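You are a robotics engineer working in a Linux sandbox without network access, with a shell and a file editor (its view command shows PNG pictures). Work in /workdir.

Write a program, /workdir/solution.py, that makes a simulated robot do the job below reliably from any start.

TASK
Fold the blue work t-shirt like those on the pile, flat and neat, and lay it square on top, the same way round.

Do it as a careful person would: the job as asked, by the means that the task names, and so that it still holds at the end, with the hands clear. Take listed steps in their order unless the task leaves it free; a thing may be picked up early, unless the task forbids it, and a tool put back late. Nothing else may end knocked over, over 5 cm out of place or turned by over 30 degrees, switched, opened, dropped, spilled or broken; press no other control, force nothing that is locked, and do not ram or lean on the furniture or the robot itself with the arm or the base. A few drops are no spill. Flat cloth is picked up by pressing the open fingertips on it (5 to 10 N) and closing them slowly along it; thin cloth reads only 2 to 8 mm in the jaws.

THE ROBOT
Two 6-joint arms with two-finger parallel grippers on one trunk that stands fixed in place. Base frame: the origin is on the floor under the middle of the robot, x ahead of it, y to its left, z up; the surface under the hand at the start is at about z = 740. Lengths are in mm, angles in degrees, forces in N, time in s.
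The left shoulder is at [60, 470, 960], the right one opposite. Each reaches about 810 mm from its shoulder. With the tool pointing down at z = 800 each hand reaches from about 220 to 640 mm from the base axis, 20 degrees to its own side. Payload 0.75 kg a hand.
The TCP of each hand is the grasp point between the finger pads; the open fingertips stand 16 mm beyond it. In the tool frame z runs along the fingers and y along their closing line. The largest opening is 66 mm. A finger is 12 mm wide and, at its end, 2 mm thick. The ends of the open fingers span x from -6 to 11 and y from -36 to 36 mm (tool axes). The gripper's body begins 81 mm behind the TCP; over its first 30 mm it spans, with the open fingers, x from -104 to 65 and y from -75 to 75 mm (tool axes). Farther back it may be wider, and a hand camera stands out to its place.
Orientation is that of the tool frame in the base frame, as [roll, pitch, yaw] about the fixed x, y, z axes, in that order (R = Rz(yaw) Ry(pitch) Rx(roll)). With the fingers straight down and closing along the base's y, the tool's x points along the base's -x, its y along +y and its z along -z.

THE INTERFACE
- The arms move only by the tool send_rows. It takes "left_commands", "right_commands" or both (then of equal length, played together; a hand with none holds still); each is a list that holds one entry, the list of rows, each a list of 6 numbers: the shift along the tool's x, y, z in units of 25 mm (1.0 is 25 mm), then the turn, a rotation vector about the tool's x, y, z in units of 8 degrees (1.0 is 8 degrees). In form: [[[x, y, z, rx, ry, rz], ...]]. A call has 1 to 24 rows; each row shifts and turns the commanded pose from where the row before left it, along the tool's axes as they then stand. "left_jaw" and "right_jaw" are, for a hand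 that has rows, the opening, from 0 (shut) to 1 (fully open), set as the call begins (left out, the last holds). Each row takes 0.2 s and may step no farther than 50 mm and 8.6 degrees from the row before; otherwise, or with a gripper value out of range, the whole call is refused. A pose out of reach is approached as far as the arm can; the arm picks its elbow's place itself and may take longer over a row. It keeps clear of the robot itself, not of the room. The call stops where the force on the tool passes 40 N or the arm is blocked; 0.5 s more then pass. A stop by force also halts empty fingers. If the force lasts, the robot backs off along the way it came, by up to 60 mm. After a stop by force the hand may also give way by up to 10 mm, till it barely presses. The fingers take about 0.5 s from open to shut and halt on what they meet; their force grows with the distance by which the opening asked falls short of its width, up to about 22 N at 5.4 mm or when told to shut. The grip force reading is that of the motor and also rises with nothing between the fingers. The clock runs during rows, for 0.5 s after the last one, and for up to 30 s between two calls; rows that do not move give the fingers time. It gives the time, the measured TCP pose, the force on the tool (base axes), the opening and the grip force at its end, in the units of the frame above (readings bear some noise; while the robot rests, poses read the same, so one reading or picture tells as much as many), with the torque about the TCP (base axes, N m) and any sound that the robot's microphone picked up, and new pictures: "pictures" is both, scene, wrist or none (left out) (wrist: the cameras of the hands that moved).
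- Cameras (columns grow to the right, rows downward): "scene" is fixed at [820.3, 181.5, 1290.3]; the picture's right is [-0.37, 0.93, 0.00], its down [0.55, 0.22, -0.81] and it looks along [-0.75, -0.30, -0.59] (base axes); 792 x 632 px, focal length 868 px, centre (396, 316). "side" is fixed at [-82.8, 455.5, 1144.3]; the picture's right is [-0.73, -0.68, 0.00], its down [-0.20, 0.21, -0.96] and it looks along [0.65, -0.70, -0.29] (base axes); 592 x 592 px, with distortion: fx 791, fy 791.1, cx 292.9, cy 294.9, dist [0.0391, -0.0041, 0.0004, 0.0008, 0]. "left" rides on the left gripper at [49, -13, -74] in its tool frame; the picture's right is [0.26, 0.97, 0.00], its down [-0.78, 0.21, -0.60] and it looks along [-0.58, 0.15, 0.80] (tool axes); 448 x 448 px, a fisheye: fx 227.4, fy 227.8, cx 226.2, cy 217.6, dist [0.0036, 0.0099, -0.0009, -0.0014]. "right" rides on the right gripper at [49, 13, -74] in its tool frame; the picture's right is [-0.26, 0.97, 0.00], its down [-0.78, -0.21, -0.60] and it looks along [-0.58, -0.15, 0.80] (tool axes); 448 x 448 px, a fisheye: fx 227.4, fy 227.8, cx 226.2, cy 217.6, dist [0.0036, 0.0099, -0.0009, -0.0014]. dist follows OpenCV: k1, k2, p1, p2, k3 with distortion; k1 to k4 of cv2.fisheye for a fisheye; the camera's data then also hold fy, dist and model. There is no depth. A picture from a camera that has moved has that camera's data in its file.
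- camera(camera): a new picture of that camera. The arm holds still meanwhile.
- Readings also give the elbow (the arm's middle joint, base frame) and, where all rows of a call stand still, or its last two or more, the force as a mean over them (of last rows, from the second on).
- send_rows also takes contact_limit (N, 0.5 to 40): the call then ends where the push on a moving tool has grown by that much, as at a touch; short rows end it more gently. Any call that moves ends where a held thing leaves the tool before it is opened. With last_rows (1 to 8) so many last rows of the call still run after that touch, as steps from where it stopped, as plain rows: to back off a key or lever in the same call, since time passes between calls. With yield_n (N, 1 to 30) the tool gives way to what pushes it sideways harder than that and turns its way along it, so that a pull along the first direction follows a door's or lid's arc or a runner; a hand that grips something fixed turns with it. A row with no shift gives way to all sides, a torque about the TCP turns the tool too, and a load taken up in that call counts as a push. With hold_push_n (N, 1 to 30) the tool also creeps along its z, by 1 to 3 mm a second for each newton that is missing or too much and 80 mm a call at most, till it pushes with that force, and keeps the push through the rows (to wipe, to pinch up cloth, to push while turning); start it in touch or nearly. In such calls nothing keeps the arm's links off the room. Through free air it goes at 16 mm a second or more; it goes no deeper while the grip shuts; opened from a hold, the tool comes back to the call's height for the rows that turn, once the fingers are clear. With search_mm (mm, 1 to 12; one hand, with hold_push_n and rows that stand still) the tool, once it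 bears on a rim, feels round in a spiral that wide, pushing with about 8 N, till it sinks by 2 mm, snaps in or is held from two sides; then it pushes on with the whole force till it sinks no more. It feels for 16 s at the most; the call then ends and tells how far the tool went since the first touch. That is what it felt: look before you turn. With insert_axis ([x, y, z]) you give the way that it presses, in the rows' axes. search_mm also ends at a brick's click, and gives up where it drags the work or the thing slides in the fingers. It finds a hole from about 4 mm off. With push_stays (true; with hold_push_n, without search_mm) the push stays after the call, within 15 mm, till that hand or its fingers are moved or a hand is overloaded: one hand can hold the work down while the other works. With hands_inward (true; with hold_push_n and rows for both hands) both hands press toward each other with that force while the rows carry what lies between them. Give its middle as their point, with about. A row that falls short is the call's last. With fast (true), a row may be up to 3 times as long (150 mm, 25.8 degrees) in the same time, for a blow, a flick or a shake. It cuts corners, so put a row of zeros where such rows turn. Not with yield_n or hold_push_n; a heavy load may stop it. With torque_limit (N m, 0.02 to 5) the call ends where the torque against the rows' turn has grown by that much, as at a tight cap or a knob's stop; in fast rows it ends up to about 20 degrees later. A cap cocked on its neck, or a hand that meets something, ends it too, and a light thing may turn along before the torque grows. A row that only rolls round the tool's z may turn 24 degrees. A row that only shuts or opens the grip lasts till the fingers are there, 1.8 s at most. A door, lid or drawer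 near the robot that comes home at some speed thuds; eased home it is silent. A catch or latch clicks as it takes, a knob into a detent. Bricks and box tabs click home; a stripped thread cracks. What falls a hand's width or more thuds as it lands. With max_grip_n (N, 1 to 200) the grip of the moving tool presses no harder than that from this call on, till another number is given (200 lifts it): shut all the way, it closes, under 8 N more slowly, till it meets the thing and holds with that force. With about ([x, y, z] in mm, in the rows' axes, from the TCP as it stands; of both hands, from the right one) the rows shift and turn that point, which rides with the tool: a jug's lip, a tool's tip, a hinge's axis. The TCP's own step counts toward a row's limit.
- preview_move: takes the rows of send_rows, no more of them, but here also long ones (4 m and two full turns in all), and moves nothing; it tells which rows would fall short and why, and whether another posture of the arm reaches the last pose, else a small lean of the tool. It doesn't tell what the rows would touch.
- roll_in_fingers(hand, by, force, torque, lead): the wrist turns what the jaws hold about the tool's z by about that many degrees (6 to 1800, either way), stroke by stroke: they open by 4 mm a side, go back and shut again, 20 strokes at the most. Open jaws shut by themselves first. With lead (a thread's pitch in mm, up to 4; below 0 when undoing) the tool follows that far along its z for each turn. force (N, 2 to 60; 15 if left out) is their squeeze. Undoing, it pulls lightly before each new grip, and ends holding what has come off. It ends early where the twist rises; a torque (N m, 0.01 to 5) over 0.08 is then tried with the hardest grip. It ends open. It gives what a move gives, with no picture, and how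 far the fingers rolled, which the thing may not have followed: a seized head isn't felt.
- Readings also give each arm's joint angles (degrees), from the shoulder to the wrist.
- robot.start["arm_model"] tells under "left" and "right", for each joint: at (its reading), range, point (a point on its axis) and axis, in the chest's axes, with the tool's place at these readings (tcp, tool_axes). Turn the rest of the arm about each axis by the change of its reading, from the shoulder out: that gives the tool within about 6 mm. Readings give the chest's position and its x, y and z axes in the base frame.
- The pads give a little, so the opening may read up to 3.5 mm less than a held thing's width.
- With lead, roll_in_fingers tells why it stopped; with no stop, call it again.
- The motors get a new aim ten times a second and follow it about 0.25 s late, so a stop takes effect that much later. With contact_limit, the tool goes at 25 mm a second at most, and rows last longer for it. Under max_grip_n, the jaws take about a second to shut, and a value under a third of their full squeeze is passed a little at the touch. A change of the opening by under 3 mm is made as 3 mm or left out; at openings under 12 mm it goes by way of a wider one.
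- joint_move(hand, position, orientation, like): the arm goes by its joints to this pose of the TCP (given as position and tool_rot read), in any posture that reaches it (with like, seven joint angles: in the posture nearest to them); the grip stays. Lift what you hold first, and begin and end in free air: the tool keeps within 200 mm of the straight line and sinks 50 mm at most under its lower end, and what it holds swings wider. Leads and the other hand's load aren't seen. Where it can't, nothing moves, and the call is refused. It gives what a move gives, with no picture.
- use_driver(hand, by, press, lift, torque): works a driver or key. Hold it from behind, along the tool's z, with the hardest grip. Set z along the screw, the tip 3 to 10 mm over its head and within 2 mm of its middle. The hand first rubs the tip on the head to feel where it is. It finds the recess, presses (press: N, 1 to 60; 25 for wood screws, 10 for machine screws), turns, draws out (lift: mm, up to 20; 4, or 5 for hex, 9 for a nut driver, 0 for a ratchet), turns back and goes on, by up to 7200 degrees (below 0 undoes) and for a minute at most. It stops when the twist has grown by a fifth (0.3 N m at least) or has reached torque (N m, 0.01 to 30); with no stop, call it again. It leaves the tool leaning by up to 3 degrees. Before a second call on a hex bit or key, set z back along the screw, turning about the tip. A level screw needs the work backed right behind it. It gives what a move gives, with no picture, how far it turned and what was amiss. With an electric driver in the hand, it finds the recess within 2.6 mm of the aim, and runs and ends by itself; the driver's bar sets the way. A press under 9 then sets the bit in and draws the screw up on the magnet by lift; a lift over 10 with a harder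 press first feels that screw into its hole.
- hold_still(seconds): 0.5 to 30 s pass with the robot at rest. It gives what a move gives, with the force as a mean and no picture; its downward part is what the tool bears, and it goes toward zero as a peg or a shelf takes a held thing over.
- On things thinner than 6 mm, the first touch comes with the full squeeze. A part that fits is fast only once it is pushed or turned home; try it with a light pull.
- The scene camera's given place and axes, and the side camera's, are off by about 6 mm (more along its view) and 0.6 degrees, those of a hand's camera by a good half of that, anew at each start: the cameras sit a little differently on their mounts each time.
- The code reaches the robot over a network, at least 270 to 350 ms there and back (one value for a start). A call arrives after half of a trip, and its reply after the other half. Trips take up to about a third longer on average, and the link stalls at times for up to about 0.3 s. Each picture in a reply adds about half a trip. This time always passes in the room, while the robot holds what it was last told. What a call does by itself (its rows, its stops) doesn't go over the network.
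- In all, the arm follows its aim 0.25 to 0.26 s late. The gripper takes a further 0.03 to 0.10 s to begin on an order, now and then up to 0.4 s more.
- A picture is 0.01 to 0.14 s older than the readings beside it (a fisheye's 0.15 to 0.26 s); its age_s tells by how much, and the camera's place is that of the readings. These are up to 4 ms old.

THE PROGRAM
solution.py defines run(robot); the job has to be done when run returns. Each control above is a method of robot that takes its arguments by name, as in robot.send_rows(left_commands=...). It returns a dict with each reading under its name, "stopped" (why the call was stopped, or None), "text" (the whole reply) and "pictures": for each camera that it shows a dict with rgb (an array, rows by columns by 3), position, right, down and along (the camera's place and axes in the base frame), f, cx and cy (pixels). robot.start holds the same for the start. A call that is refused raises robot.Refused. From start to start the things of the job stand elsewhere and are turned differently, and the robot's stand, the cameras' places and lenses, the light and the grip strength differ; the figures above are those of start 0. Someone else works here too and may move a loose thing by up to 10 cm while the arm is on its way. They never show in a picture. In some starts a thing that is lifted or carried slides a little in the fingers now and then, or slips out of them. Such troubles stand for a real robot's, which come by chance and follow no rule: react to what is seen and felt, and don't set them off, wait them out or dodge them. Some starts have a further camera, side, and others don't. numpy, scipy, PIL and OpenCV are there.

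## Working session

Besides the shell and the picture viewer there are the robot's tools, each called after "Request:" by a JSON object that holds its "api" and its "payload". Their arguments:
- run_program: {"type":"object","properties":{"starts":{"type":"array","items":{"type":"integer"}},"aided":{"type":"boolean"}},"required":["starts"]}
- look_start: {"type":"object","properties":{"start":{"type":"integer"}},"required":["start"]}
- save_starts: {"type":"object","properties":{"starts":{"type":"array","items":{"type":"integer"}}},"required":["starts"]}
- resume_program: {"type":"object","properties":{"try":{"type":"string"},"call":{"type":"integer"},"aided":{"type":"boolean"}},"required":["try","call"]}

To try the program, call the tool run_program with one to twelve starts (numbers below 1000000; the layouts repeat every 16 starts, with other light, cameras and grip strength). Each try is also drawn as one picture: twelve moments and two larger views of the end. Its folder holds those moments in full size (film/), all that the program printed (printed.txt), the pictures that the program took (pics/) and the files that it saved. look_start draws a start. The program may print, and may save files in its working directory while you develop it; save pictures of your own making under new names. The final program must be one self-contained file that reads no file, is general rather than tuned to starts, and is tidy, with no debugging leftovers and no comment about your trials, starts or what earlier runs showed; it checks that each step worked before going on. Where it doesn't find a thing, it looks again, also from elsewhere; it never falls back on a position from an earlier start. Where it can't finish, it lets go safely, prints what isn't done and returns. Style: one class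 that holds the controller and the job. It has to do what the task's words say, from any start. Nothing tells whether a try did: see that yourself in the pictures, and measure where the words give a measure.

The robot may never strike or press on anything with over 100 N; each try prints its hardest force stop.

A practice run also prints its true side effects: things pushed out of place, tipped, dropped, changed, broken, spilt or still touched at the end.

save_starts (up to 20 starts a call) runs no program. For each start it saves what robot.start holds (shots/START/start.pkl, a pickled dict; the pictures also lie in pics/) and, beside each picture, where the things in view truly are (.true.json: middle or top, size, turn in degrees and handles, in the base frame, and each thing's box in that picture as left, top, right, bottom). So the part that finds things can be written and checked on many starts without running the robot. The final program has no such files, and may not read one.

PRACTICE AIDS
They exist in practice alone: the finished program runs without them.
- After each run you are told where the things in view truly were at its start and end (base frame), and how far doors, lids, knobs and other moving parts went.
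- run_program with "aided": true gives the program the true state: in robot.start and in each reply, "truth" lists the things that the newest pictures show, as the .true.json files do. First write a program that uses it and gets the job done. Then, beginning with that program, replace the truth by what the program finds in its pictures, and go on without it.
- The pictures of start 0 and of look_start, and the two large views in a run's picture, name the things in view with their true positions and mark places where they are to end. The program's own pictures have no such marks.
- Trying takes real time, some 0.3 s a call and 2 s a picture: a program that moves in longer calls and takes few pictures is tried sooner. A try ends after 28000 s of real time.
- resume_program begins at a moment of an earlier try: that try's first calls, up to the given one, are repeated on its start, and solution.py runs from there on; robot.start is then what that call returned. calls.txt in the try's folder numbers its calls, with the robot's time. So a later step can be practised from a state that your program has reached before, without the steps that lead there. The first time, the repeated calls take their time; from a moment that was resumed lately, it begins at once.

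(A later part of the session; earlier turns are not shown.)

```bash
cd /workdir; ls; ls dev; wc -l dev/*.py; cat dev/core.py
```

```text
__pycache__
dev
pics
runs
shots
solution.py
start0
tmp
base0.py
build.sh
calib.py
calib2.py
core.py
core_old.py
core_x3.py
devx.py
e1.py
e10.py
e2.py
e3.py
e3b.py
e4.py
e5.py
e6.py
e7.py
e8.py
e9.py
fake.py
job.py
job_classic.py
job_old.py
job_x3.py
mk.sh
off.py
see.py
see_old.py
see_x3.py
sheet.py
show.py
t1.py
vis.py
    70 dev/base0.py
   133 dev/calib.py
    24 dev/calib2.py
   388 dev/core.py
   387 dev/core_old.py
   393 dev/core_x3.py
    61 dev/devx.py
    16 dev/e1.py
     5 dev/e10.py
    15 dev/e2.py
    17 dev/e3.py
    10 dev/e3b.py
    25 dev/e4.py
    55 dev/e5.py
    17 dev/e6.py
     6 dev/e7.py
    19 dev/e8.py
     7 dev/e9.py
    60 dev/fake.py
   252 dev/job.py
   345 dev/job_classic.py
   275 dev/job_old.py
   222 dev/job_x3.py
    13 dev/off.py
   126 dev/see.py
   103 dev/see_old.py
   112 dev/see_x3.py
    36 dev/sheet.py
    18 dev/show.py
    12 dev/t1.py
    39 dev/vis.py
  3261 total
from types import SimpleNamespace

import cv2
import numpy as np
from scipy import ndimage
from scipy.spatial import cKDTree
from scipy.spatial.transform import Rotation, Slerp

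HANDS = ("left", "right")
SIDE = {"left": 1.0, "right": -1.0}
UP = np.array([0.0, 0.0, 1.0])
TABLE = 740.0
CLOTH = TABLE + 2.0
TIP = np.array([2.5, 0.0, 16.0])
UPPER_ARM, FOREARM, HAND = 305.9, 300.0, 199.7
REACH = 586.0
GRIP = 25.0
FRONT = 262.0
BEND = 0.25
CELL = 2.5
GRID = np.stack(np.meshgrid(np.arange(170, 930, CELL), np.arange(-900, 640, CELL), indexing="ij"), -1)


def unit(v):
    v = np.asarray(v, float)
    return v / (np.linalg.norm(v, axis=-1, keepdims=True) + 1e-12)


def turn(axis, degrees):
    return Rotation.from_rotvec(np.asarray(axis, float) * np.radians(degrees)).as_matrix()


def bearing(v):
    return float(np.degrees(np.arctan2(v[1], v[0])))


def heading(degrees):
    return np.array([np.cos(np.radians(degrees)), np.sin(np.radians(degrees))])


def lifted(xy, z):
    return np.array([xy[0], xy[1], z], float)


def tool_axes(yaw=0.0, lean=0.0, toward=0.0):
    """Fingers down, turned by yaw, then leant so that they point toward the given bearing."""
    return turn(lifted(heading(toward - 90), 0), lean) @ turn(UP, yaw) @ np.diag([-1.0, 1.0, -1.0])


class Unfinished(Exception):
    """A step of the job can't be done."""


class ShirtFolder:
    def __init__(self, robot):
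        self.robot = robot
        self.reading = robot.start
        self.shoulder = {h: np.array([60.0, 470.0 * SIDE[h], 960.0]) for h in HANDS}
        self.joint_error = {h: np.zeros(6) for h in HANDS}
        self.mount_error = {c: np.zeros(6) for c in (*HANDS, "scene", "side")}
        self.aim = {h: self.read_pose(h) for h in HANDS}
        self.goal = {h: self.tip_pose(h) for h in HANDS}
        self.level = {h: 0.0 for h in HANDS}
        self.pile = None

    # ---- kinematics

    def read_pose(self, hand):
        axes = Rotation.from_euler("xyz", self.reading[hand + "_tool_rot"], degrees=True).as_matrix()
        return np.array(self.reading[hand + "_position"], float), axes

    def joint_lines(self, hand, tcp, axes):
        """Direction of, and a point on, each joint's axis for this tool pose (elbow up)."""
        shoulder = self.shoulder[hand]
        wrist = tcp - HAND * axes[:, 2]
        span = min(np.linalg.norm(wrist - shoulder), UPPER_ARM + FOREARM - 0.1)
        out = unit(wrist - shoulder)
        across = unit(np.cross(UP, out))
        along = (span ** 2 + UPPER_ARM ** 2 - FOREARM ** 2) / (2 * span)
        elbow = shoulder + along * out + np.sqrt(UPPER_ARM ** 2 - along ** 2) * np.cross(out, across)
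        forearm = unit(wrist - elbow)
        return [(UP, shoulder), (across, shoulder), (across, elbow), (forearm, wrist),
                (unit(np.cross(forearm, axes[:, 2])), wrist), (axes[:, 2], wrist)]

    @staticmethod
    def displaced(lines, errors, position, axes):
        for (axis, point), error in zip(lines[::-1], errors[::-1]):
            rotation = turn(axis, error)
            position, axes = point + rotation @ (position - point), rotation @ axes
        return position, axes

    def true_tip(self, hand, tcp, axes):
        return self.displaced(self.joint_lines(hand, tcp, axes), self.joint_error[hand], tcp + axes @ TIP, axes)

    def tip_pose(self, hand):
        return self.true_tip(hand, *self.read_pose(hand))

    def motor_pose(self, hand, tip, axes):
        """The pose to command so that the fingertips truly come to this one."""
        tcp, rot = tip - axes @ TIP, axes
        for _ in range(3):
            rot = axes @ self.true_tip(hand, tcp, rot)[1].T @ rot
            tcp = tcp + tip - self.true_tip(hand, tcp, rot)[0]
        return tcp, rot

    def limits(self, hand, tcp, axes):
        """By how much a commanded pose overstretches the arm, and by how much it leaves the wrist too straight."""
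        lines = self.joint_lines(hand, tcp, axes)
        across, elbow, forearm, wrist = lines[1][0], lines[2][1], *lines[3]
        rise = np.degrees(np.arcsin((elbow[2] - self.shoulder[hand][2]) / UPPER_ARM))
        bend = np.degrees(np.arctan2(np.cross(forearm, axes[:, 2]) @ across, forearm @ axes[:, 2]))
        stretch = np.linalg.norm(wrist - self.shoulder[hand]) - REACH
        return max(stretch, 3 * (11.5 - rise), 2 * (bend - 118)), 12 - bend

    def reachable(self, hand, tip, axes):
        return max(self.limits(hand, *self.motor_pose(hand, tip, axes))) <= 0

    def within_reach(self, hand, tip, axes):
        """The command for this pose, with the tool leant, and at last drawn in, as far as the arm needs."""
        out = unit((tip - self.shoulder[hand]) * [1, 1, 0])
        outward, inward = turn(np.cross(out, UP), 0.5), turn(np.cross(out, UP), -0.5)
        for _ in range(3):
            tcp, rot = self.motor_pose(hand, tip, axes)
            point = tcp + rot @ TIP
            for tries in range(400):
                stretch, straight = self.limits(hand, point - rot @ TIP, rot)
                if stretch <= 0 and straight <= 0:
                    break
                if stretch > 0 and straight > -1:
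                    point = point - 2 * unit(point - self.shoulder[hand])
                else:
                    rot = (outward if stretch > 0 else inward) @ rot
            if tries < 3:
                break
            axes = self.true_tip(hand, point - rot @ TIP, rot)[1]
        return point - rot @ TIP, rot

    def pitched(self, hand, tip, axes, line):
        """This pose with the tool turned about the level line of this bearing, no more than the arm's reach asks for."""
        options = [turn(lifted(heading(line), 0), pitch) @ axes for pitch in sorted(range(-75, 76, 3), key=abs)]
        return tip, min(options, key=lambda a: max(self.limits(hand, *self.motor_pose(hand, tip, a))[0], -8))

    def pinch_pose(self, hand, xy, yaw, height, least_lean):
        """Fingertips level on this point, leaning as nearly toward the given bearing as the arm's reach allows."""
        radial = bearing(lifted(xy, 0) - self.shoulder[hand])
        tip = lifted(xy, height - 14)
        for share in np.linspace(0, 1, 9):
            toward = yaw + share * (radial - yaw)
            for lean in (*np.arange(least_lean, 28 + 20 * share, 2.0), *np.arange(least_lean - 2, -1, -2.0)):
                axes = tool_axes(toward, lean, toward)
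                if self.reachable(hand, tip, axes) and self.reachable(hand, tip + 50 * UP, axes):
                    return lifted(xy, height), axes
        return None

    # ---- motion

    def follow(self, paths, jaw=None, hold=0, pictures=None, **options):
        """Plays true fingertip poses, one list a hand and all equally long, a row each."""
        aims = {h: [self.aim[h]] + [self.within_reach(h, *pose) for pose in path] for h, path in paths.items()}
        steps = {h: [self.aim[h]] for h in paths}
        for i in range(len(next(iter(paths.values())))):
            count = max(self.rows_needed(a[i], a[i + 1], 49.0) for a in aims.values())
            for hand, a in aims.items():
                steps[hand] += self.between(a[i], a[i + 1], count)
        rows = {hand: self.rows(poses) + [[0.0] * 6] * hold for hand, poses in steps.items()}
        for hand, poses in steps.items():
            self.aim[hand], self.goal[hand] = poses[-1], paths[hand][-1]
        total = len(next(iter(rows.values())))
        for first in range(0, total, 24):
            call = dict(options)
            for hand in paths:
                call[hand + "_commands"] = [rows[hand][first:first + 24]]
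                if jaw is not None:
                    call[hand + "_jaw"] = jaw
            if pictures and first + 24 >= total:
                call["pictures"] = pictures
            self.reading = self.robot.send_rows(**call)
            if self.reading["stopped"] or "out of reach" in self.reading["text"]:
                for hand in paths:
                    self.aim[hand], self.goal[hand] = self.read_pose(hand), self.tip_pose(hand)
                return False
        return True

    def is_clear(self, *legs):
        """Whether the arms can go through these poses without meeting each other or the trunk."""
        call = {hand + "_commands": [self.rows([self.aim[hand]] + [self.within_reach(hand, *leg[hand]) for leg in legs])]
                for hand in legs[0]}
        return "fall short" not in self.robot.preview_move(**call)["text"]

    @staticmethod
    def rows(poses):
        return [np.r_[r.T @ (q - p) / 25, Rotation.from_matrix(r.T @ s).as_rotvec(degrees=True) / 8].round(5).tolist()
                for (p, r), (q, s) in zip(poses, poses[1:])]

    @staticmethod
    def rows_needed(a, b, step, spin=8.4):
        angle = np.degrees(Rotation.from_matrix(a[1].T @ b[1]).magnitude())
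        return max(1, int(np.ceil(max(np.linalg.norm(b[0] - a[0]) / step, angle / spin))))

    @staticmethod
    def between(a, b, count):
        shares = np.arange(1, count + 1) / count
        axes = Slerp([0, 1], Rotation.from_matrix([a[1], b[1]]))(shares).as_matrix()
        return [(a[0] + (b[0] - a[0]) * s, r) for s, r in zip(shares, axes)]

    def move(self, *legs, step=42.0, **options):
        """Goes straight through the given poses; each leg is a dict from hand to pose."""
        paths = {hand: [] for hand in legs[0]}
        at = {hand: self.goal[hand] for hand in paths}
        for leg in legs:
            count = max(self.rows_needed(at[h], leg[h], step, 7.8) for h in paths)
            for hand in paths:
                paths[hand] += self.between(at[hand], leg[hand], count)
            at = leg
        return self.follow(paths, **options)

    def shifted(self, hands, shift):
        return {h: (self.goal[h][0] + shift, self.goal[h][1]) for h in hands}

    # ---- pictures

    @staticmethod
    def rays(picture, pixels):
        a = (pixels[:, 0] - picture["cx"]) / picture["f"]
        b = (pixels[:, 1] - picture["cy"]) / picture.get("fy", picture["f"])
        k = picture.get("dist")
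        if picture.get("model") == "fisheye":
            radius = np.hypot(a, b) + 1e-9
            angle = radius
            for _ in range(5):
                angle = radius / np.polyval([k[3], k[2], k[1], k[0], 1], angle ** 2)
            return np.stack([np.sin(angle) * a / radius, np.sin(angle) * b / radius, np.cos(angle)], 1)
        if k is not None and len(a):
            a, b = cv2.undistortPoints(np.stack([a, b], 1)[:, None], np.eye(3), np.array(k, float))[:, 0].T
        return unit(np.stack([a, b, np.ones_like(a)], 1))

    def views(self):
        """The pictures of the last reply, each with what is needed to place its camera."""
        found = []
        for name, picture in self.reading["pictures"].items():
            view = dict(name=name, picture=picture, play=np.zeros(6), origin=np.array(picture["position"], float),
                        axes=np.array([picture["right"], picture["down"], picture["along"]], float).T)
            view["colours"] = self.colours(picture)
            if name in HANDS:
                view["lines"] = self.joint_lines(name, *self.read_pose(name))
            if view["colours"]:
                found.append(view)
        return found

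    def camera_pose(self, view):
        error = self.mount_error[view["name"]]
        origin, axes = view["origin"] + view["axes"] @ error[:3], view["axes"] @ turn(error[3:], 1.0)
        if "lines" in view:
            return self.displaced(view["lines"], self.joint_error[view["name"]] + view["play"], origin, axes)
        return origin, axes

    def on_plane(self, view, rays, height=CLOTH):
        origin, axes = self.camera_pose(view)
        d = rays @ axes.T
        return origin[:2] + d[:, :2] * ((height - origin[2]) / np.minimum(d[:, 2], -1e-3))[:, None]

    def pixels(self, view, points):
        """Where points of the room lie in a hand camera's picture."""
        picture = view["picture"]
        origin, axes = self.camera_pose(view)
        x, y, z = np.moveaxis((points - origin) @ axes, -1, 0)
        radius = np.hypot(x, y) + 1e-9
        angle = np.arctan2(radius, z)
        scale = angle * np.polyval([*picture["dist"][::-1], 1], angle ** 2) / radius
        return picture["cx"] + picture["f"] * scale * x, picture["cy"] + picture["fy"] * scale * y

    @staticmethod
    def colours(picture):
        """How much each pixel is cloth rather than table, and print rather than cloth; None if no cloth shows."""
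        image = cv2.GaussianBlur(picture["rgb"].astype("f4"), (0, 0), 0.8)
        red, green, blue = image.transpose(2, 0, 1)
        total = red + green + blue + 30
        inside = np.zeros(red.shape, bool)
        inside[3:-3, 3:-3] = True
        if picture.get("model") == "fisheye":
            v, u = np.indices(red.shape)
            inside &= np.hypot(u - picture["cx"], v - picture["cy"]) < 238
        blueness, yellowness = blue - red, (red + green) / 2 - blue
        sure = (blueness / total > 0.12) & (blue > 70) & inside
        if sure.sum() < 200:
            return None
        cloth = np.median(image[sure], 0)
        light = (blueness / total < 0.03) & (green > 1.15 * cloth[1]) & inside
        if light.sum() < 200:
            return None
        table = np.median(image[light], 0)
        shirt = (blueness / total > 0.09) & (blue > 0.4 * cloth[2])
        tint = (green - blue) / total
        yellow = (tint > np.median(tint[light]) + 0.035) & (red > 110)
        labels = ndimage.label(yellow)[0]
        surrounded = ndimage.grey_closing(shirt, size=(61, 1)) | ndimage.grey_closing(shirt, size=(1, 61))
        yellow &= (np.bincount(labels.ravel(), surrounded.ravel()) > 0.6 * np.bincount(labels.ravel()))[labels]
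        low = (cloth[0] + cloth[1]) / 2 - cloth[2]
        high = np.median(yellowness[yellow & inside]) if (yellow & inside).sum() > 30 else np.inf
        vivid = ndimage.binary_dilation(-tint > 0.55 * np.median(-tint[sure]))
        return SimpleNamespace(
            cloth=(blueness - table[2] + table[0]) / (cloth[2] - cloth[0] - table[2] + table[0]), vivid=vivid,
            print=(yellowness - low) / (high - low) * ndimage.binary_dilation(yellow, iterations=2),
            blue=shirt, table=(green > 0.72 * table[1]) & (blueness / total < 0.04) & ~yellow,
            dark=(blue < 0.6 * cloth[2]) & (red < 0.45 * table[0]) & (blueness / total < 0.09), inside=inside)

    @staticmethod
    def edges(colours):
        """Sub-pixel points on the cloth's outline (kind 0) and the print's (kind 1), with outward normals."""

        def at(field, points):
            return ndimage.map_coordinates(field.astype("f4"), points.T[::-1], order=1, mode="nearest")

        found = [(np.zeros(0), np.zeros((0, 2)), np.zeros((0, 2)))]
        for kind, field in enumerate((colours.cloth, colours.print)):
            contours = cv2.findContours((field > 0.5).astype("u1"), cv2.RETR_EXTERNAL, cv2.CHAIN_APPROX_NONE)[0]
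            contours = [c[:, 0] for c in contours if len(c) > 40]
            if not contours:
                continue
            points = np.vstack(contours)[::3].astype(float)
            dv, du = np.gradient(cv2.GaussianBlur(field, (0, 0), 1.5))
            normals = -unit(np.stack([at(du, points), at(dv, points)], 1))
            profile = np.stack([at(field, points + normals * s) for s in np.arange(-4, 4.1, 0.5)], 1)
            high, low = profile[:, :2].mean(1, keepdims=True), profile[:, -2:].mean(1, keepdims=True)
            points += normals * (np.clip((profile - low) / (high - low + 1e-6), 0, 1).sum(1, keepdims=True) / 2 - 4.25)
            outer, inner = points + 4 * normals, points - 4 * normals
            good = at(colours.inside, outer) * at(colours.inside, inner) > 0.99
            good &= (at(colours.blue, outer) if kind else at(colours.table, outer) * at(colours.blue, inner)) > 0.9
            found.append((np.full(good.sum(), kind), points[good], normals[good]))
        return tuple(np.concatenate(part) for part in zip(*found))

    def calibrate(self, views, wanted):
        """Fits the joints' zero errors and the cameras' mounts so that all views show the shirt in one place."""
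        used = []
        for view in views:
            kind, pixels, normals = self.edges(view["colours"])
            rays = self.rays(view["picture"], pixels)
            xy = self.on_plane(view, rays)
            keep = (rays @ view["axes"][2] < -0.35) & wanted(xy)
            if keep.sum() > 15:
                pixels, normals = pixels[keep], normals[keep]
                steps = (0, normals[:, ::-1] * [1, -1], normals)
                used.append((view, kind[keep], [self.rays(view["picture"], pixels + s) for s in steps]))
        unknowns = [(self.joint_error[h], i, s) for h in HANDS for i, s in enumerate((0.8, 0.6, 0.7, 3, 3, 3))]
        for name, error in self.mount_error.items():
            spread = (2, 2, 2, 0.25, 0.25, 0.25) if name in HANDS else (3.5, 3.5, 6, 0.35, 0.35, 0.35)
            unknowns += [(error, i, s) for i, s in enumerate(spread)]
        unknowns += [(v["play"], i, 0.25) for v, _, _ in used if "lines" in v for i in (3, 4, 5)]
        firmness = np.array([s for _, _, s in unknowns], float) ** -2
        for gate in (60, 45, 30, 20, 12, 8, 6, 5):
            seen = []
            for view, kind, (rays, along, outward) in used:
                xy = self.on_plane(view, rays)
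                normals = unit(self.on_plane(view, along) - xy)[:, ::-1] * [1, -1]
                pixel = np.sum(normals * (self.on_plane(view, outward) - xy), 1)
                normals *= np.sign(pixel)[:, None]
                slope = np.zeros((len(xy), 2, len(unknowns)))
                own = (self.joint_error.get(view["name"]), self.mount_error[view["name"]], view["play"])
                for k, (array, i, _) in enumerate(unknowns):
                    if any(array is a for a in own):
                        array[i] += 1e-3
                        slope[:, :, k] = (self.on_plane(view, rays) - xy) / 1e-3
                        array[i] -= 1e-3
                keys = np.c_[xy, normals * gate * 1.2, kind * 1000]
                seen.append((xy, normals, 0.5 + 0.3 * pixel ** 2, slope, keys, cKDTree(keys)))
            matrix, push = np.diag(firmness), -firmness * [a[i] for a, i, _ in unknowns]
            gaps = []
            for first in seen:
                for second in seen:
                    if first is second:
                        continue
                    distance, j = second[5].query(first[4], distance_upper_bound=gate + 3)
                    i = np.flatnonzero(np.isfinite(distance))
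                    j = j[i]
                    gap = np.sum((first[0][i] - second[0][j]) * second[1][j], 1)
                    rows = np.einsum("na,nak->nk", second[1][j], first[3][i] - second[3][j])
                    noise = first[2][i] + second[2][j]
                    weight = 1 / (noise * (1 + gap ** 2 / (noise + (gate / 4) ** 2)) * 3 * len(seen))
                    matrix += (rows.T * weight) @ rows
                    push -= (rows.T * weight) @ gap
                    gaps.append(gap)
            for (array, i, _), change in zip(unknowns, np.linalg.solve(matrix, push)):
                array[i] += change
        self.goal = {h: self.true_tip(h, *self.aim[h]) for h in HANDS}
        gaps = np.concatenate(gaps)
        return len(gaps), np.median(np.abs(gaps))
```

```bash
cd /workdir; cat dev/see.py; cat dev/devx.py; cat dev/e10.py; cat dev/build.sh; cat dev/mk.sh
```

```text
    # ---- finding the shirts

    def prints_in(self, view):
        """The ray through the middle of each whole chest print in a picture."""
        colours = view["colours"]
        labels = ndimage.label(ndimage.binary_fill_holes(ndimage.binary_closing(colours.print > 0.5)))[0]
        found = []
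        for label in np.flatnonzero(np.bincount(labels.ravel())[1:] > 40) + 1:
            blob = labels == label
            ring = ndimage.binary_dilation(blob, iterations=4) & ~ndimage.binary_dilation(blob)
            rays = self.rays(view["picture"], np.argwhere(blob)[:, ::-1].astype(float))
            hull = cv2.moments(cv2.convexHull(self.on_plane(view, rays).astype("f4")))
            if colours.inside[ring].all() and colours.dark[ring].mean() < 0.02 and 1500 < hull["m00"] < 7500:
                middle = lifted(np.array([hull["m10"], hull["m01"]]) / hull["m00"], CLOTH)
                found.append(unit(middle - self.camera_pose(view)[0]))
        return found

    def prints(self, views, height, doubt):
        """The places of the chest prints, whose height is known to within the given doubt."""
        groups = []
        for view in (v for v in views if v["name"] in HANDS):
            origin = self.camera_pose(view)[0]
            for ray in (r for r in self.prints_in(view) if r[2] < -0.5):
                spot = origin + ray * (height - origin[2]) / ray[2]
                group = next((g for g in groups if np.linalg.norm(g[0][2] - spot) < 150), None)
                if group is None:
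                    groups.append(group := [])
                group.append((origin, ray, spot))
        places = []
        for group in groups:
            matrix, push = np.outer(UP, UP) * (2 / doubt) ** 2, height * UP * (2 / doubt) ** 2
            for origin, ray, _ in group:
                across = (np.eye(3) - np.outer(ray, ray)) * ray[2] ** 2
                matrix, push = matrix + across, push + across @ origin
            places.append(np.linalg.solve(matrix, push))
        return places

    def top_view(self, views, height):
        """The cloth and the prints on a grid at this height, each cell from the steepest clear views."""
        points = np.dstack([GRID, np.full(GRID.shape[:2], height)])
        total = np.zeros(points.shape)
        for view in (v for v in views if v["name"] in HANDS):
            colours = view["colours"]
            hidden = ndimage.binary_dilation(ndimage.binary_opening(colours.dark, iterations=2), iterations=3)
            layers = np.dstack([colours.cloth * colours.vivid * ~hidden, colours.print, colours.inside * np.where(hidden, 0.01, 1)])
            u, v = self.pixels(view, points)
            layers = cv2.remap(layers.astype("f4"), u.astype("f4"), v.astype("f4"), cv2.INTER_LINEAR)
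            weight = layers[..., 2] ** 4 * unit(self.camera_pose(view)[0] - points)[..., 2] ** 14
            total += np.dstack([layers[..., 0], layers[..., 1], np.ones_like(weight)]) * weight[..., None]
        return total[..., 0] / (total[..., 2] + 1e-60) > 0.5, total[..., 1] / (total[..., 2] + 1e-60) > 0.5

    def piece_at(self, views, place, radius, without=None):
        """The garment whose print is at this place: its axes, and its outline measured from the print."""
        cloth, yellow = self.top_view(views, (place[2] + max(CLOTH, place[2] - 16)) / 2)
        distance = np.linalg.norm(GRID - place[:2], axis=-1)
        yellow = ndimage.binary_fill_holes(yellow & (distance < 90))
        cloth = ndimage.binary_fill_holes(cloth | (distance < 90)) & (distance < radius)
        if without is not None:
            cloth &= ~self.covers(without, GRID, 8)
        labels = ndimage.label(ndimage.binary_opening(cloth, iterations=3))[0]
        mask = (labels == labels.flat[np.argmin(distance)]) & (labels > 0)
        mask = ndimage.binary_dilation(mask, iterations=3) & cloth
        if yellow.sum() < 100 or mask.sum() * CELL ** 2 < 50000:
            return None
        rim = GRID[mask & ~ndimage.binary_erosion(mask)]

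        def straightness(angle):
            spread = [rim @ heading(angle + quarter) for quarter in (0, 90)]
            counts = [np.bincount(((s - s.min()) * 2).astype(int)).astype(float) for s in spread]
            return sum(np.sum(ndimage.gaussian_filter1d(c, 5, mode="constant") ** 2) for c in counts)

        angle = max(np.arange(0, 90, 2.0), key=straightness)
        angle = max(angle + np.arange(-2, 2.1, 0.2), key=straightness)
        quarters = angle + np.arange(-180, 180, 90)
        chest = place[:2] - GRID[mask].mean(0)
        triangle = GRID[yellow] @ [1, 1j]
        points_to = np.angle(np.sum((triangle - triangle.mean()) ** 3))
        if np.linalg.norm(chest) > 80:
            angle = max(quarters, key=lambda a: chest @ heading(a))
        else:
            angle = max(quarters, key=lambda a: np.cos(points_to - 3 * np.radians(a)))
        piece = self.measured(GRID[mask], place, angle)
        piece.tri = angle + ((np.degrees(points_to) / 3 - angle + 60) % 120 - 60)
        return piece

    def measured(self, outline, place, angle):
        piece = SimpleNamespace(mark=place[:2], top=place[2], angle=angle, up=heading(angle), right=heading(angle - 90))
        piece.cells = (outline - piece.mark) @ np.array([piece.up, piece.right]).T
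        middle = piece.cells[np.abs(piece.cells[:, 1]) < 120]
        piece.low, piece.high = self.extent(piece, 0, -100, 100)[0], np.percentile(middle[:, 0], 99.97) + 2
        piece.sides = self.extent(piece, 1, piece.low + 30, piece.high - 70)
        piece.length, piece.width = piece.high - piece.low, np.ptp(piece.sides)
        piece.middle = self.spot(piece, (piece.low + piece.high) / 2, piece.sides.mean())
        return piece

    def by_collar(self, piece):
        """The same garment with its axis laid from the print through the middle of the collar, if that shows."""
        tips = []
        for side in (-1, 1):
            cells = piece.cells[np.abs(piece.cells[:, 1] - 75 * side) < 55]
            tips.append(cells[cells[:, 0] > cells[:, 0].max() - 4].mean(0))
        up, right = np.mean(tips, 0)
        self.note("collar", tips=tips, snap=False)
        if not (130 < np.linalg.norm(tips[0] - tips[1]) < 175 and 175 < up < 225):
            return piece
        outline = piece.mark + piece.cells @ np.array([piece.up, piece.right])
        return self.measured(outline, lifted(piece.mark, piece.top), piece.angle - bearing((up, right)))

    @staticmethod
    def extent(piece, axis, low, high):
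        """The outline's usual least and greatest value on one axis (0 up, 1 right), within a band on the other."""
        band = np.floor((piece.cells[:, 1 - axis] - low) / (2 * CELL)).astype(int)
        rows = [piece.cells[band == i, axis] for i in range(int((high - low) / (2 * CELL)))]
        ends = [(row.min() - CELL / 2, row.max() + CELL / 2) for row in rows if len(row)]
        return np.median(ends, 0) if ends else np.zeros(2)

    @staticmethod
    def spot(piece, up, right):
        return piece.mark + up * piece.up + right * piece.right

    @staticmethod
    def covers(piece, points, margin):
        offset = points - piece.middle
        return ((np.abs(offset @ piece.up) < piece.length / 2 + margin)
                & (np.abs(offset @ piece.right) < piece.width / 2 + margin))


import pickle, time, traceback
np.set_printoptions(precision=1, suppress=True, linewidth=190)
LAYOUT={(392, 142, 976): 0, (282, 63, 1076): 1, (272, 99, 1072): 2, (332, 117, 991): 3, (380, 174, 985): 4, (287, 29, 1045): 5, (286, 34, 1048): 6, (344, 77, 1038): 7, (349, 229, 1038): 8, (330, 126, 1036): 9, (318, 154, 1026): 10, (340, 91, 975): 11, (325, 138, 1028): 12, (326, 262, 1072): 13, (332, 120, 1018): 14, (336, 105, 1024): 15}
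class Counted:
    def __init__(s,r): s.r=r; s.n=0; s.start=r.start; s.Refused=r.Refused
    def __getattr__(s,k):
        f=getattr(s.r,k)
        def g(**a): s.n+=1; return f(**a)
        return g
class Dev(ShirtFolder):
    def __init__(s,robot):
        s.logf=open('log.txt','w'); s.recs=[]; s.truth={}; s.snaps=True; s.cams=set(robot.start['pictures'])|{'scene'}
        super().__init__(Counted(robot))
        p=np.array(robot.start['left_position']); s.lay=LAYOUT[min(LAYOUT,key=lambda k:np.linalg.norm(p-k))]
        s.note_truth()
    def say(s,*a): print(*a,file=s.logf,flush=True)
    def note_truth(s,r=None):
        T=(r or s.reading).get('truth') or []; T=T['things'] if isinstance(T,dict) else T
        for t in T: s.truth['shirt' if 'work' in t['name'] else 'upper' if t['centre'][2]>760 else 'lower']={k:t[k] for k in t if k not in ('name','box')}|dict(t=s.reading['clock'])
    def stack_names(s): return '/'.join([f.name for f in traceback.extract_stack() if f.name in STEPS][-2:])
    def follow(s,paths,**k):
        ok=super().follow(paths,**k); r=s.reading; s.note_truth()
        extra=[l for l in r['text'].split('\n') if not l.startswith(('clock','left_','right_','chest','left joints allow','right joints allow','pictures','truth'))]
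        if any(extra): s.say('   TEXT',' | '.join(extra)[:900])
        for h in paths:
            p,R=s.tip_pose(h); g,G=s.goal[h]
            s.say(f"{s.stack_names():24s} #{s.robot.n} t={r['clock']:.1f} {h[0]} tip={p} err={p-g} lean={np.degrees(np.arccos(-R[2,2])):.0f} F={np.array(r[h+'_wrist_force'])} w={r[h+'_gripper_width']} g={r[h+'_gripper_force']} q={np.array(r[h+'_joint angles']).round()[[1,3,4,5,6]]} {r['stopped'] or ''}")
        return ok
    def keep(s,tag,views,piece=None):
        out=[]
        for v in views:
            o,A=s.camera_pose(v); c=dict(v['picture']); c.update(position=o,right=A[:,0],down=A[:,1],along=A[:,2]); out.append((v['name'],c))
        s.recs.append((tag,out,dict(s.truth,piece=piece and s.plain(piece)))); pickle.dump(s.recs,open('recs.pkl','wb'))
    @staticmethod
    def plain(p): return {k:np.round(v,2).tolist() for k,v in vars(p).items() if k not in ('cells','views')}
    def state(s,tag,**pieces):
        s.say('STATE',tag,repr(dict(call=s.robot.n,t=s.reading['clock'],joint_error={k:v.round(3).tolist() for k,v in s.joint_error.items()},mount_error={k:v.round(3).tolist() for k,v in s.mount_error.items()},level={h:float(v) for h,v in s.level.items()},pile=s.pile and s.plain(s.pile),lay=s.lay,aim={h:(s.aim[h][0].round(2).tolist(),s.aim[h][1].round(6).tolist()) for h in HANDS},pieces={k:s.plain(p) for k,p in pieces.items()})))
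    def restore(s,S):
        mk=lambda d: SimpleNamespace(**{k:np.array(v) if isinstance(v,list) else v for k,v in d.items()})
        for k in ('joint_error','mount_error'): setattr(s,k,{h:np.array(v) for h,v in S[k].items()})
        s.level=S['level']; s.pile=mk(S['pile']); s.lay=S['lay']; s.robot.n=S['call']
        s.aim={h:(np.array(p),Rotation.from_matrix(R).as_matrix()) for h,(p,R) in S['aim'].items()}; s.goal={h:s.true_tip(h,*s.aim[h]) for h in HANDS}
        return {k:mk(v) for k,v in S['pieces'].items()}
    def find(s,name,*a,**k):
        t=time.process_time(); p=super().find(name,*a,**k); tag=s.stack_names()+':'+name
        s.say(f"FOUND {tag} mark={p.mark} top={p.top:.1f} ang={p.angle:.1f} tri={p.tri:.1f} low={p.low:.0f} high={p.high:.0f} sides={p.sides} L={p.length:.0f} W={p.width:.0f} mid={p.middle} cpu={time.process_time()-t:.1f}")
        for k,v in s.truth.items(): s.say('TRUTH',k,v)
        s.keep(tag,p.views[-4:] if a[0] else p.views,p); s.state(tag,last=p); return p
    def calibrate(s,*a):
        r=super().calibrate(*a); s.say('cal',r,s.joint_error); return r
    def note(s,tag,snap=True,**k):
        s.say('NOTE',tag,k)
        if s.snaps and snap:
            for c in ('scene','side'):
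                if c in s.cams:
                    r=s.robot.camera(camera=c); s.note_truth(r); s.recs.append(('snap '+s.stack_names()+' '+tag,[(c,r['pictures'][c])],dict(s.truth)))
            pickle.dump(s.recs,open('recs.pkl','wb'))
            for k,v in s.truth.items(): s.say('TRUTH',k,v)
STEPS=('survey','fold_across','fold_sides','park','push_pile','slide_pile','finish','pinch','release','look')
BASE=dict(touch=6,plean=18,pstep=16,c=125,fold=3,near_in=70,far_at=110,lean=10,slack=72,top=115,swap=-15,drag=5,park_x=415,park_y=142,neck=120,neck_side=-10,gather=15,spread=1.0,line=5,shoulder=85,taut=10,dup=0,dnear=0,dx=7,dz=3,pile_x=405)
def run(robot):
    d=Dev(robot); d.V=dict(BASE)
    d.V.update({0:dict(neck=100,spread=0.4,gather=25),8:dict(far_at=100),12:dict(swap=40,far_at=100),7:dict(shoulder=100,dx=-5),1:dict(slack=85)}.get(d.lay,{})); d.say('V',d.V)
    try: d.work()
    except Unfinished as e: print('NOT DONE',e)
cd /workdir; cat dev/core.py dev/see.py dev/job.py dev/devx.py dev/$1.py > solution.py
# usage: mk.sh RUN TAG EXP  -> solution.py that restores the last STATE line with that tag
cd /workdir; cat dev/core.py dev/see.py dev/job.py dev/devx.py > solution.py
L=$(grep -a "^STATE $2 " runs/$1/log.txt | tail -1 | sed "s/^[^{]*//")
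echo "S=$L" >> solution.py
if [ -e shots/${1#*_start}/pics/000_side.png ]; then echo "CAMS={'scene','side'}" >> solution.py; else echo "CAMS={'scene'}" >> solution.py; fi
cat dev/$3.py >> solution.py
echo "$L" | cut -c1-30; python3 -m py_compile solution.py
```

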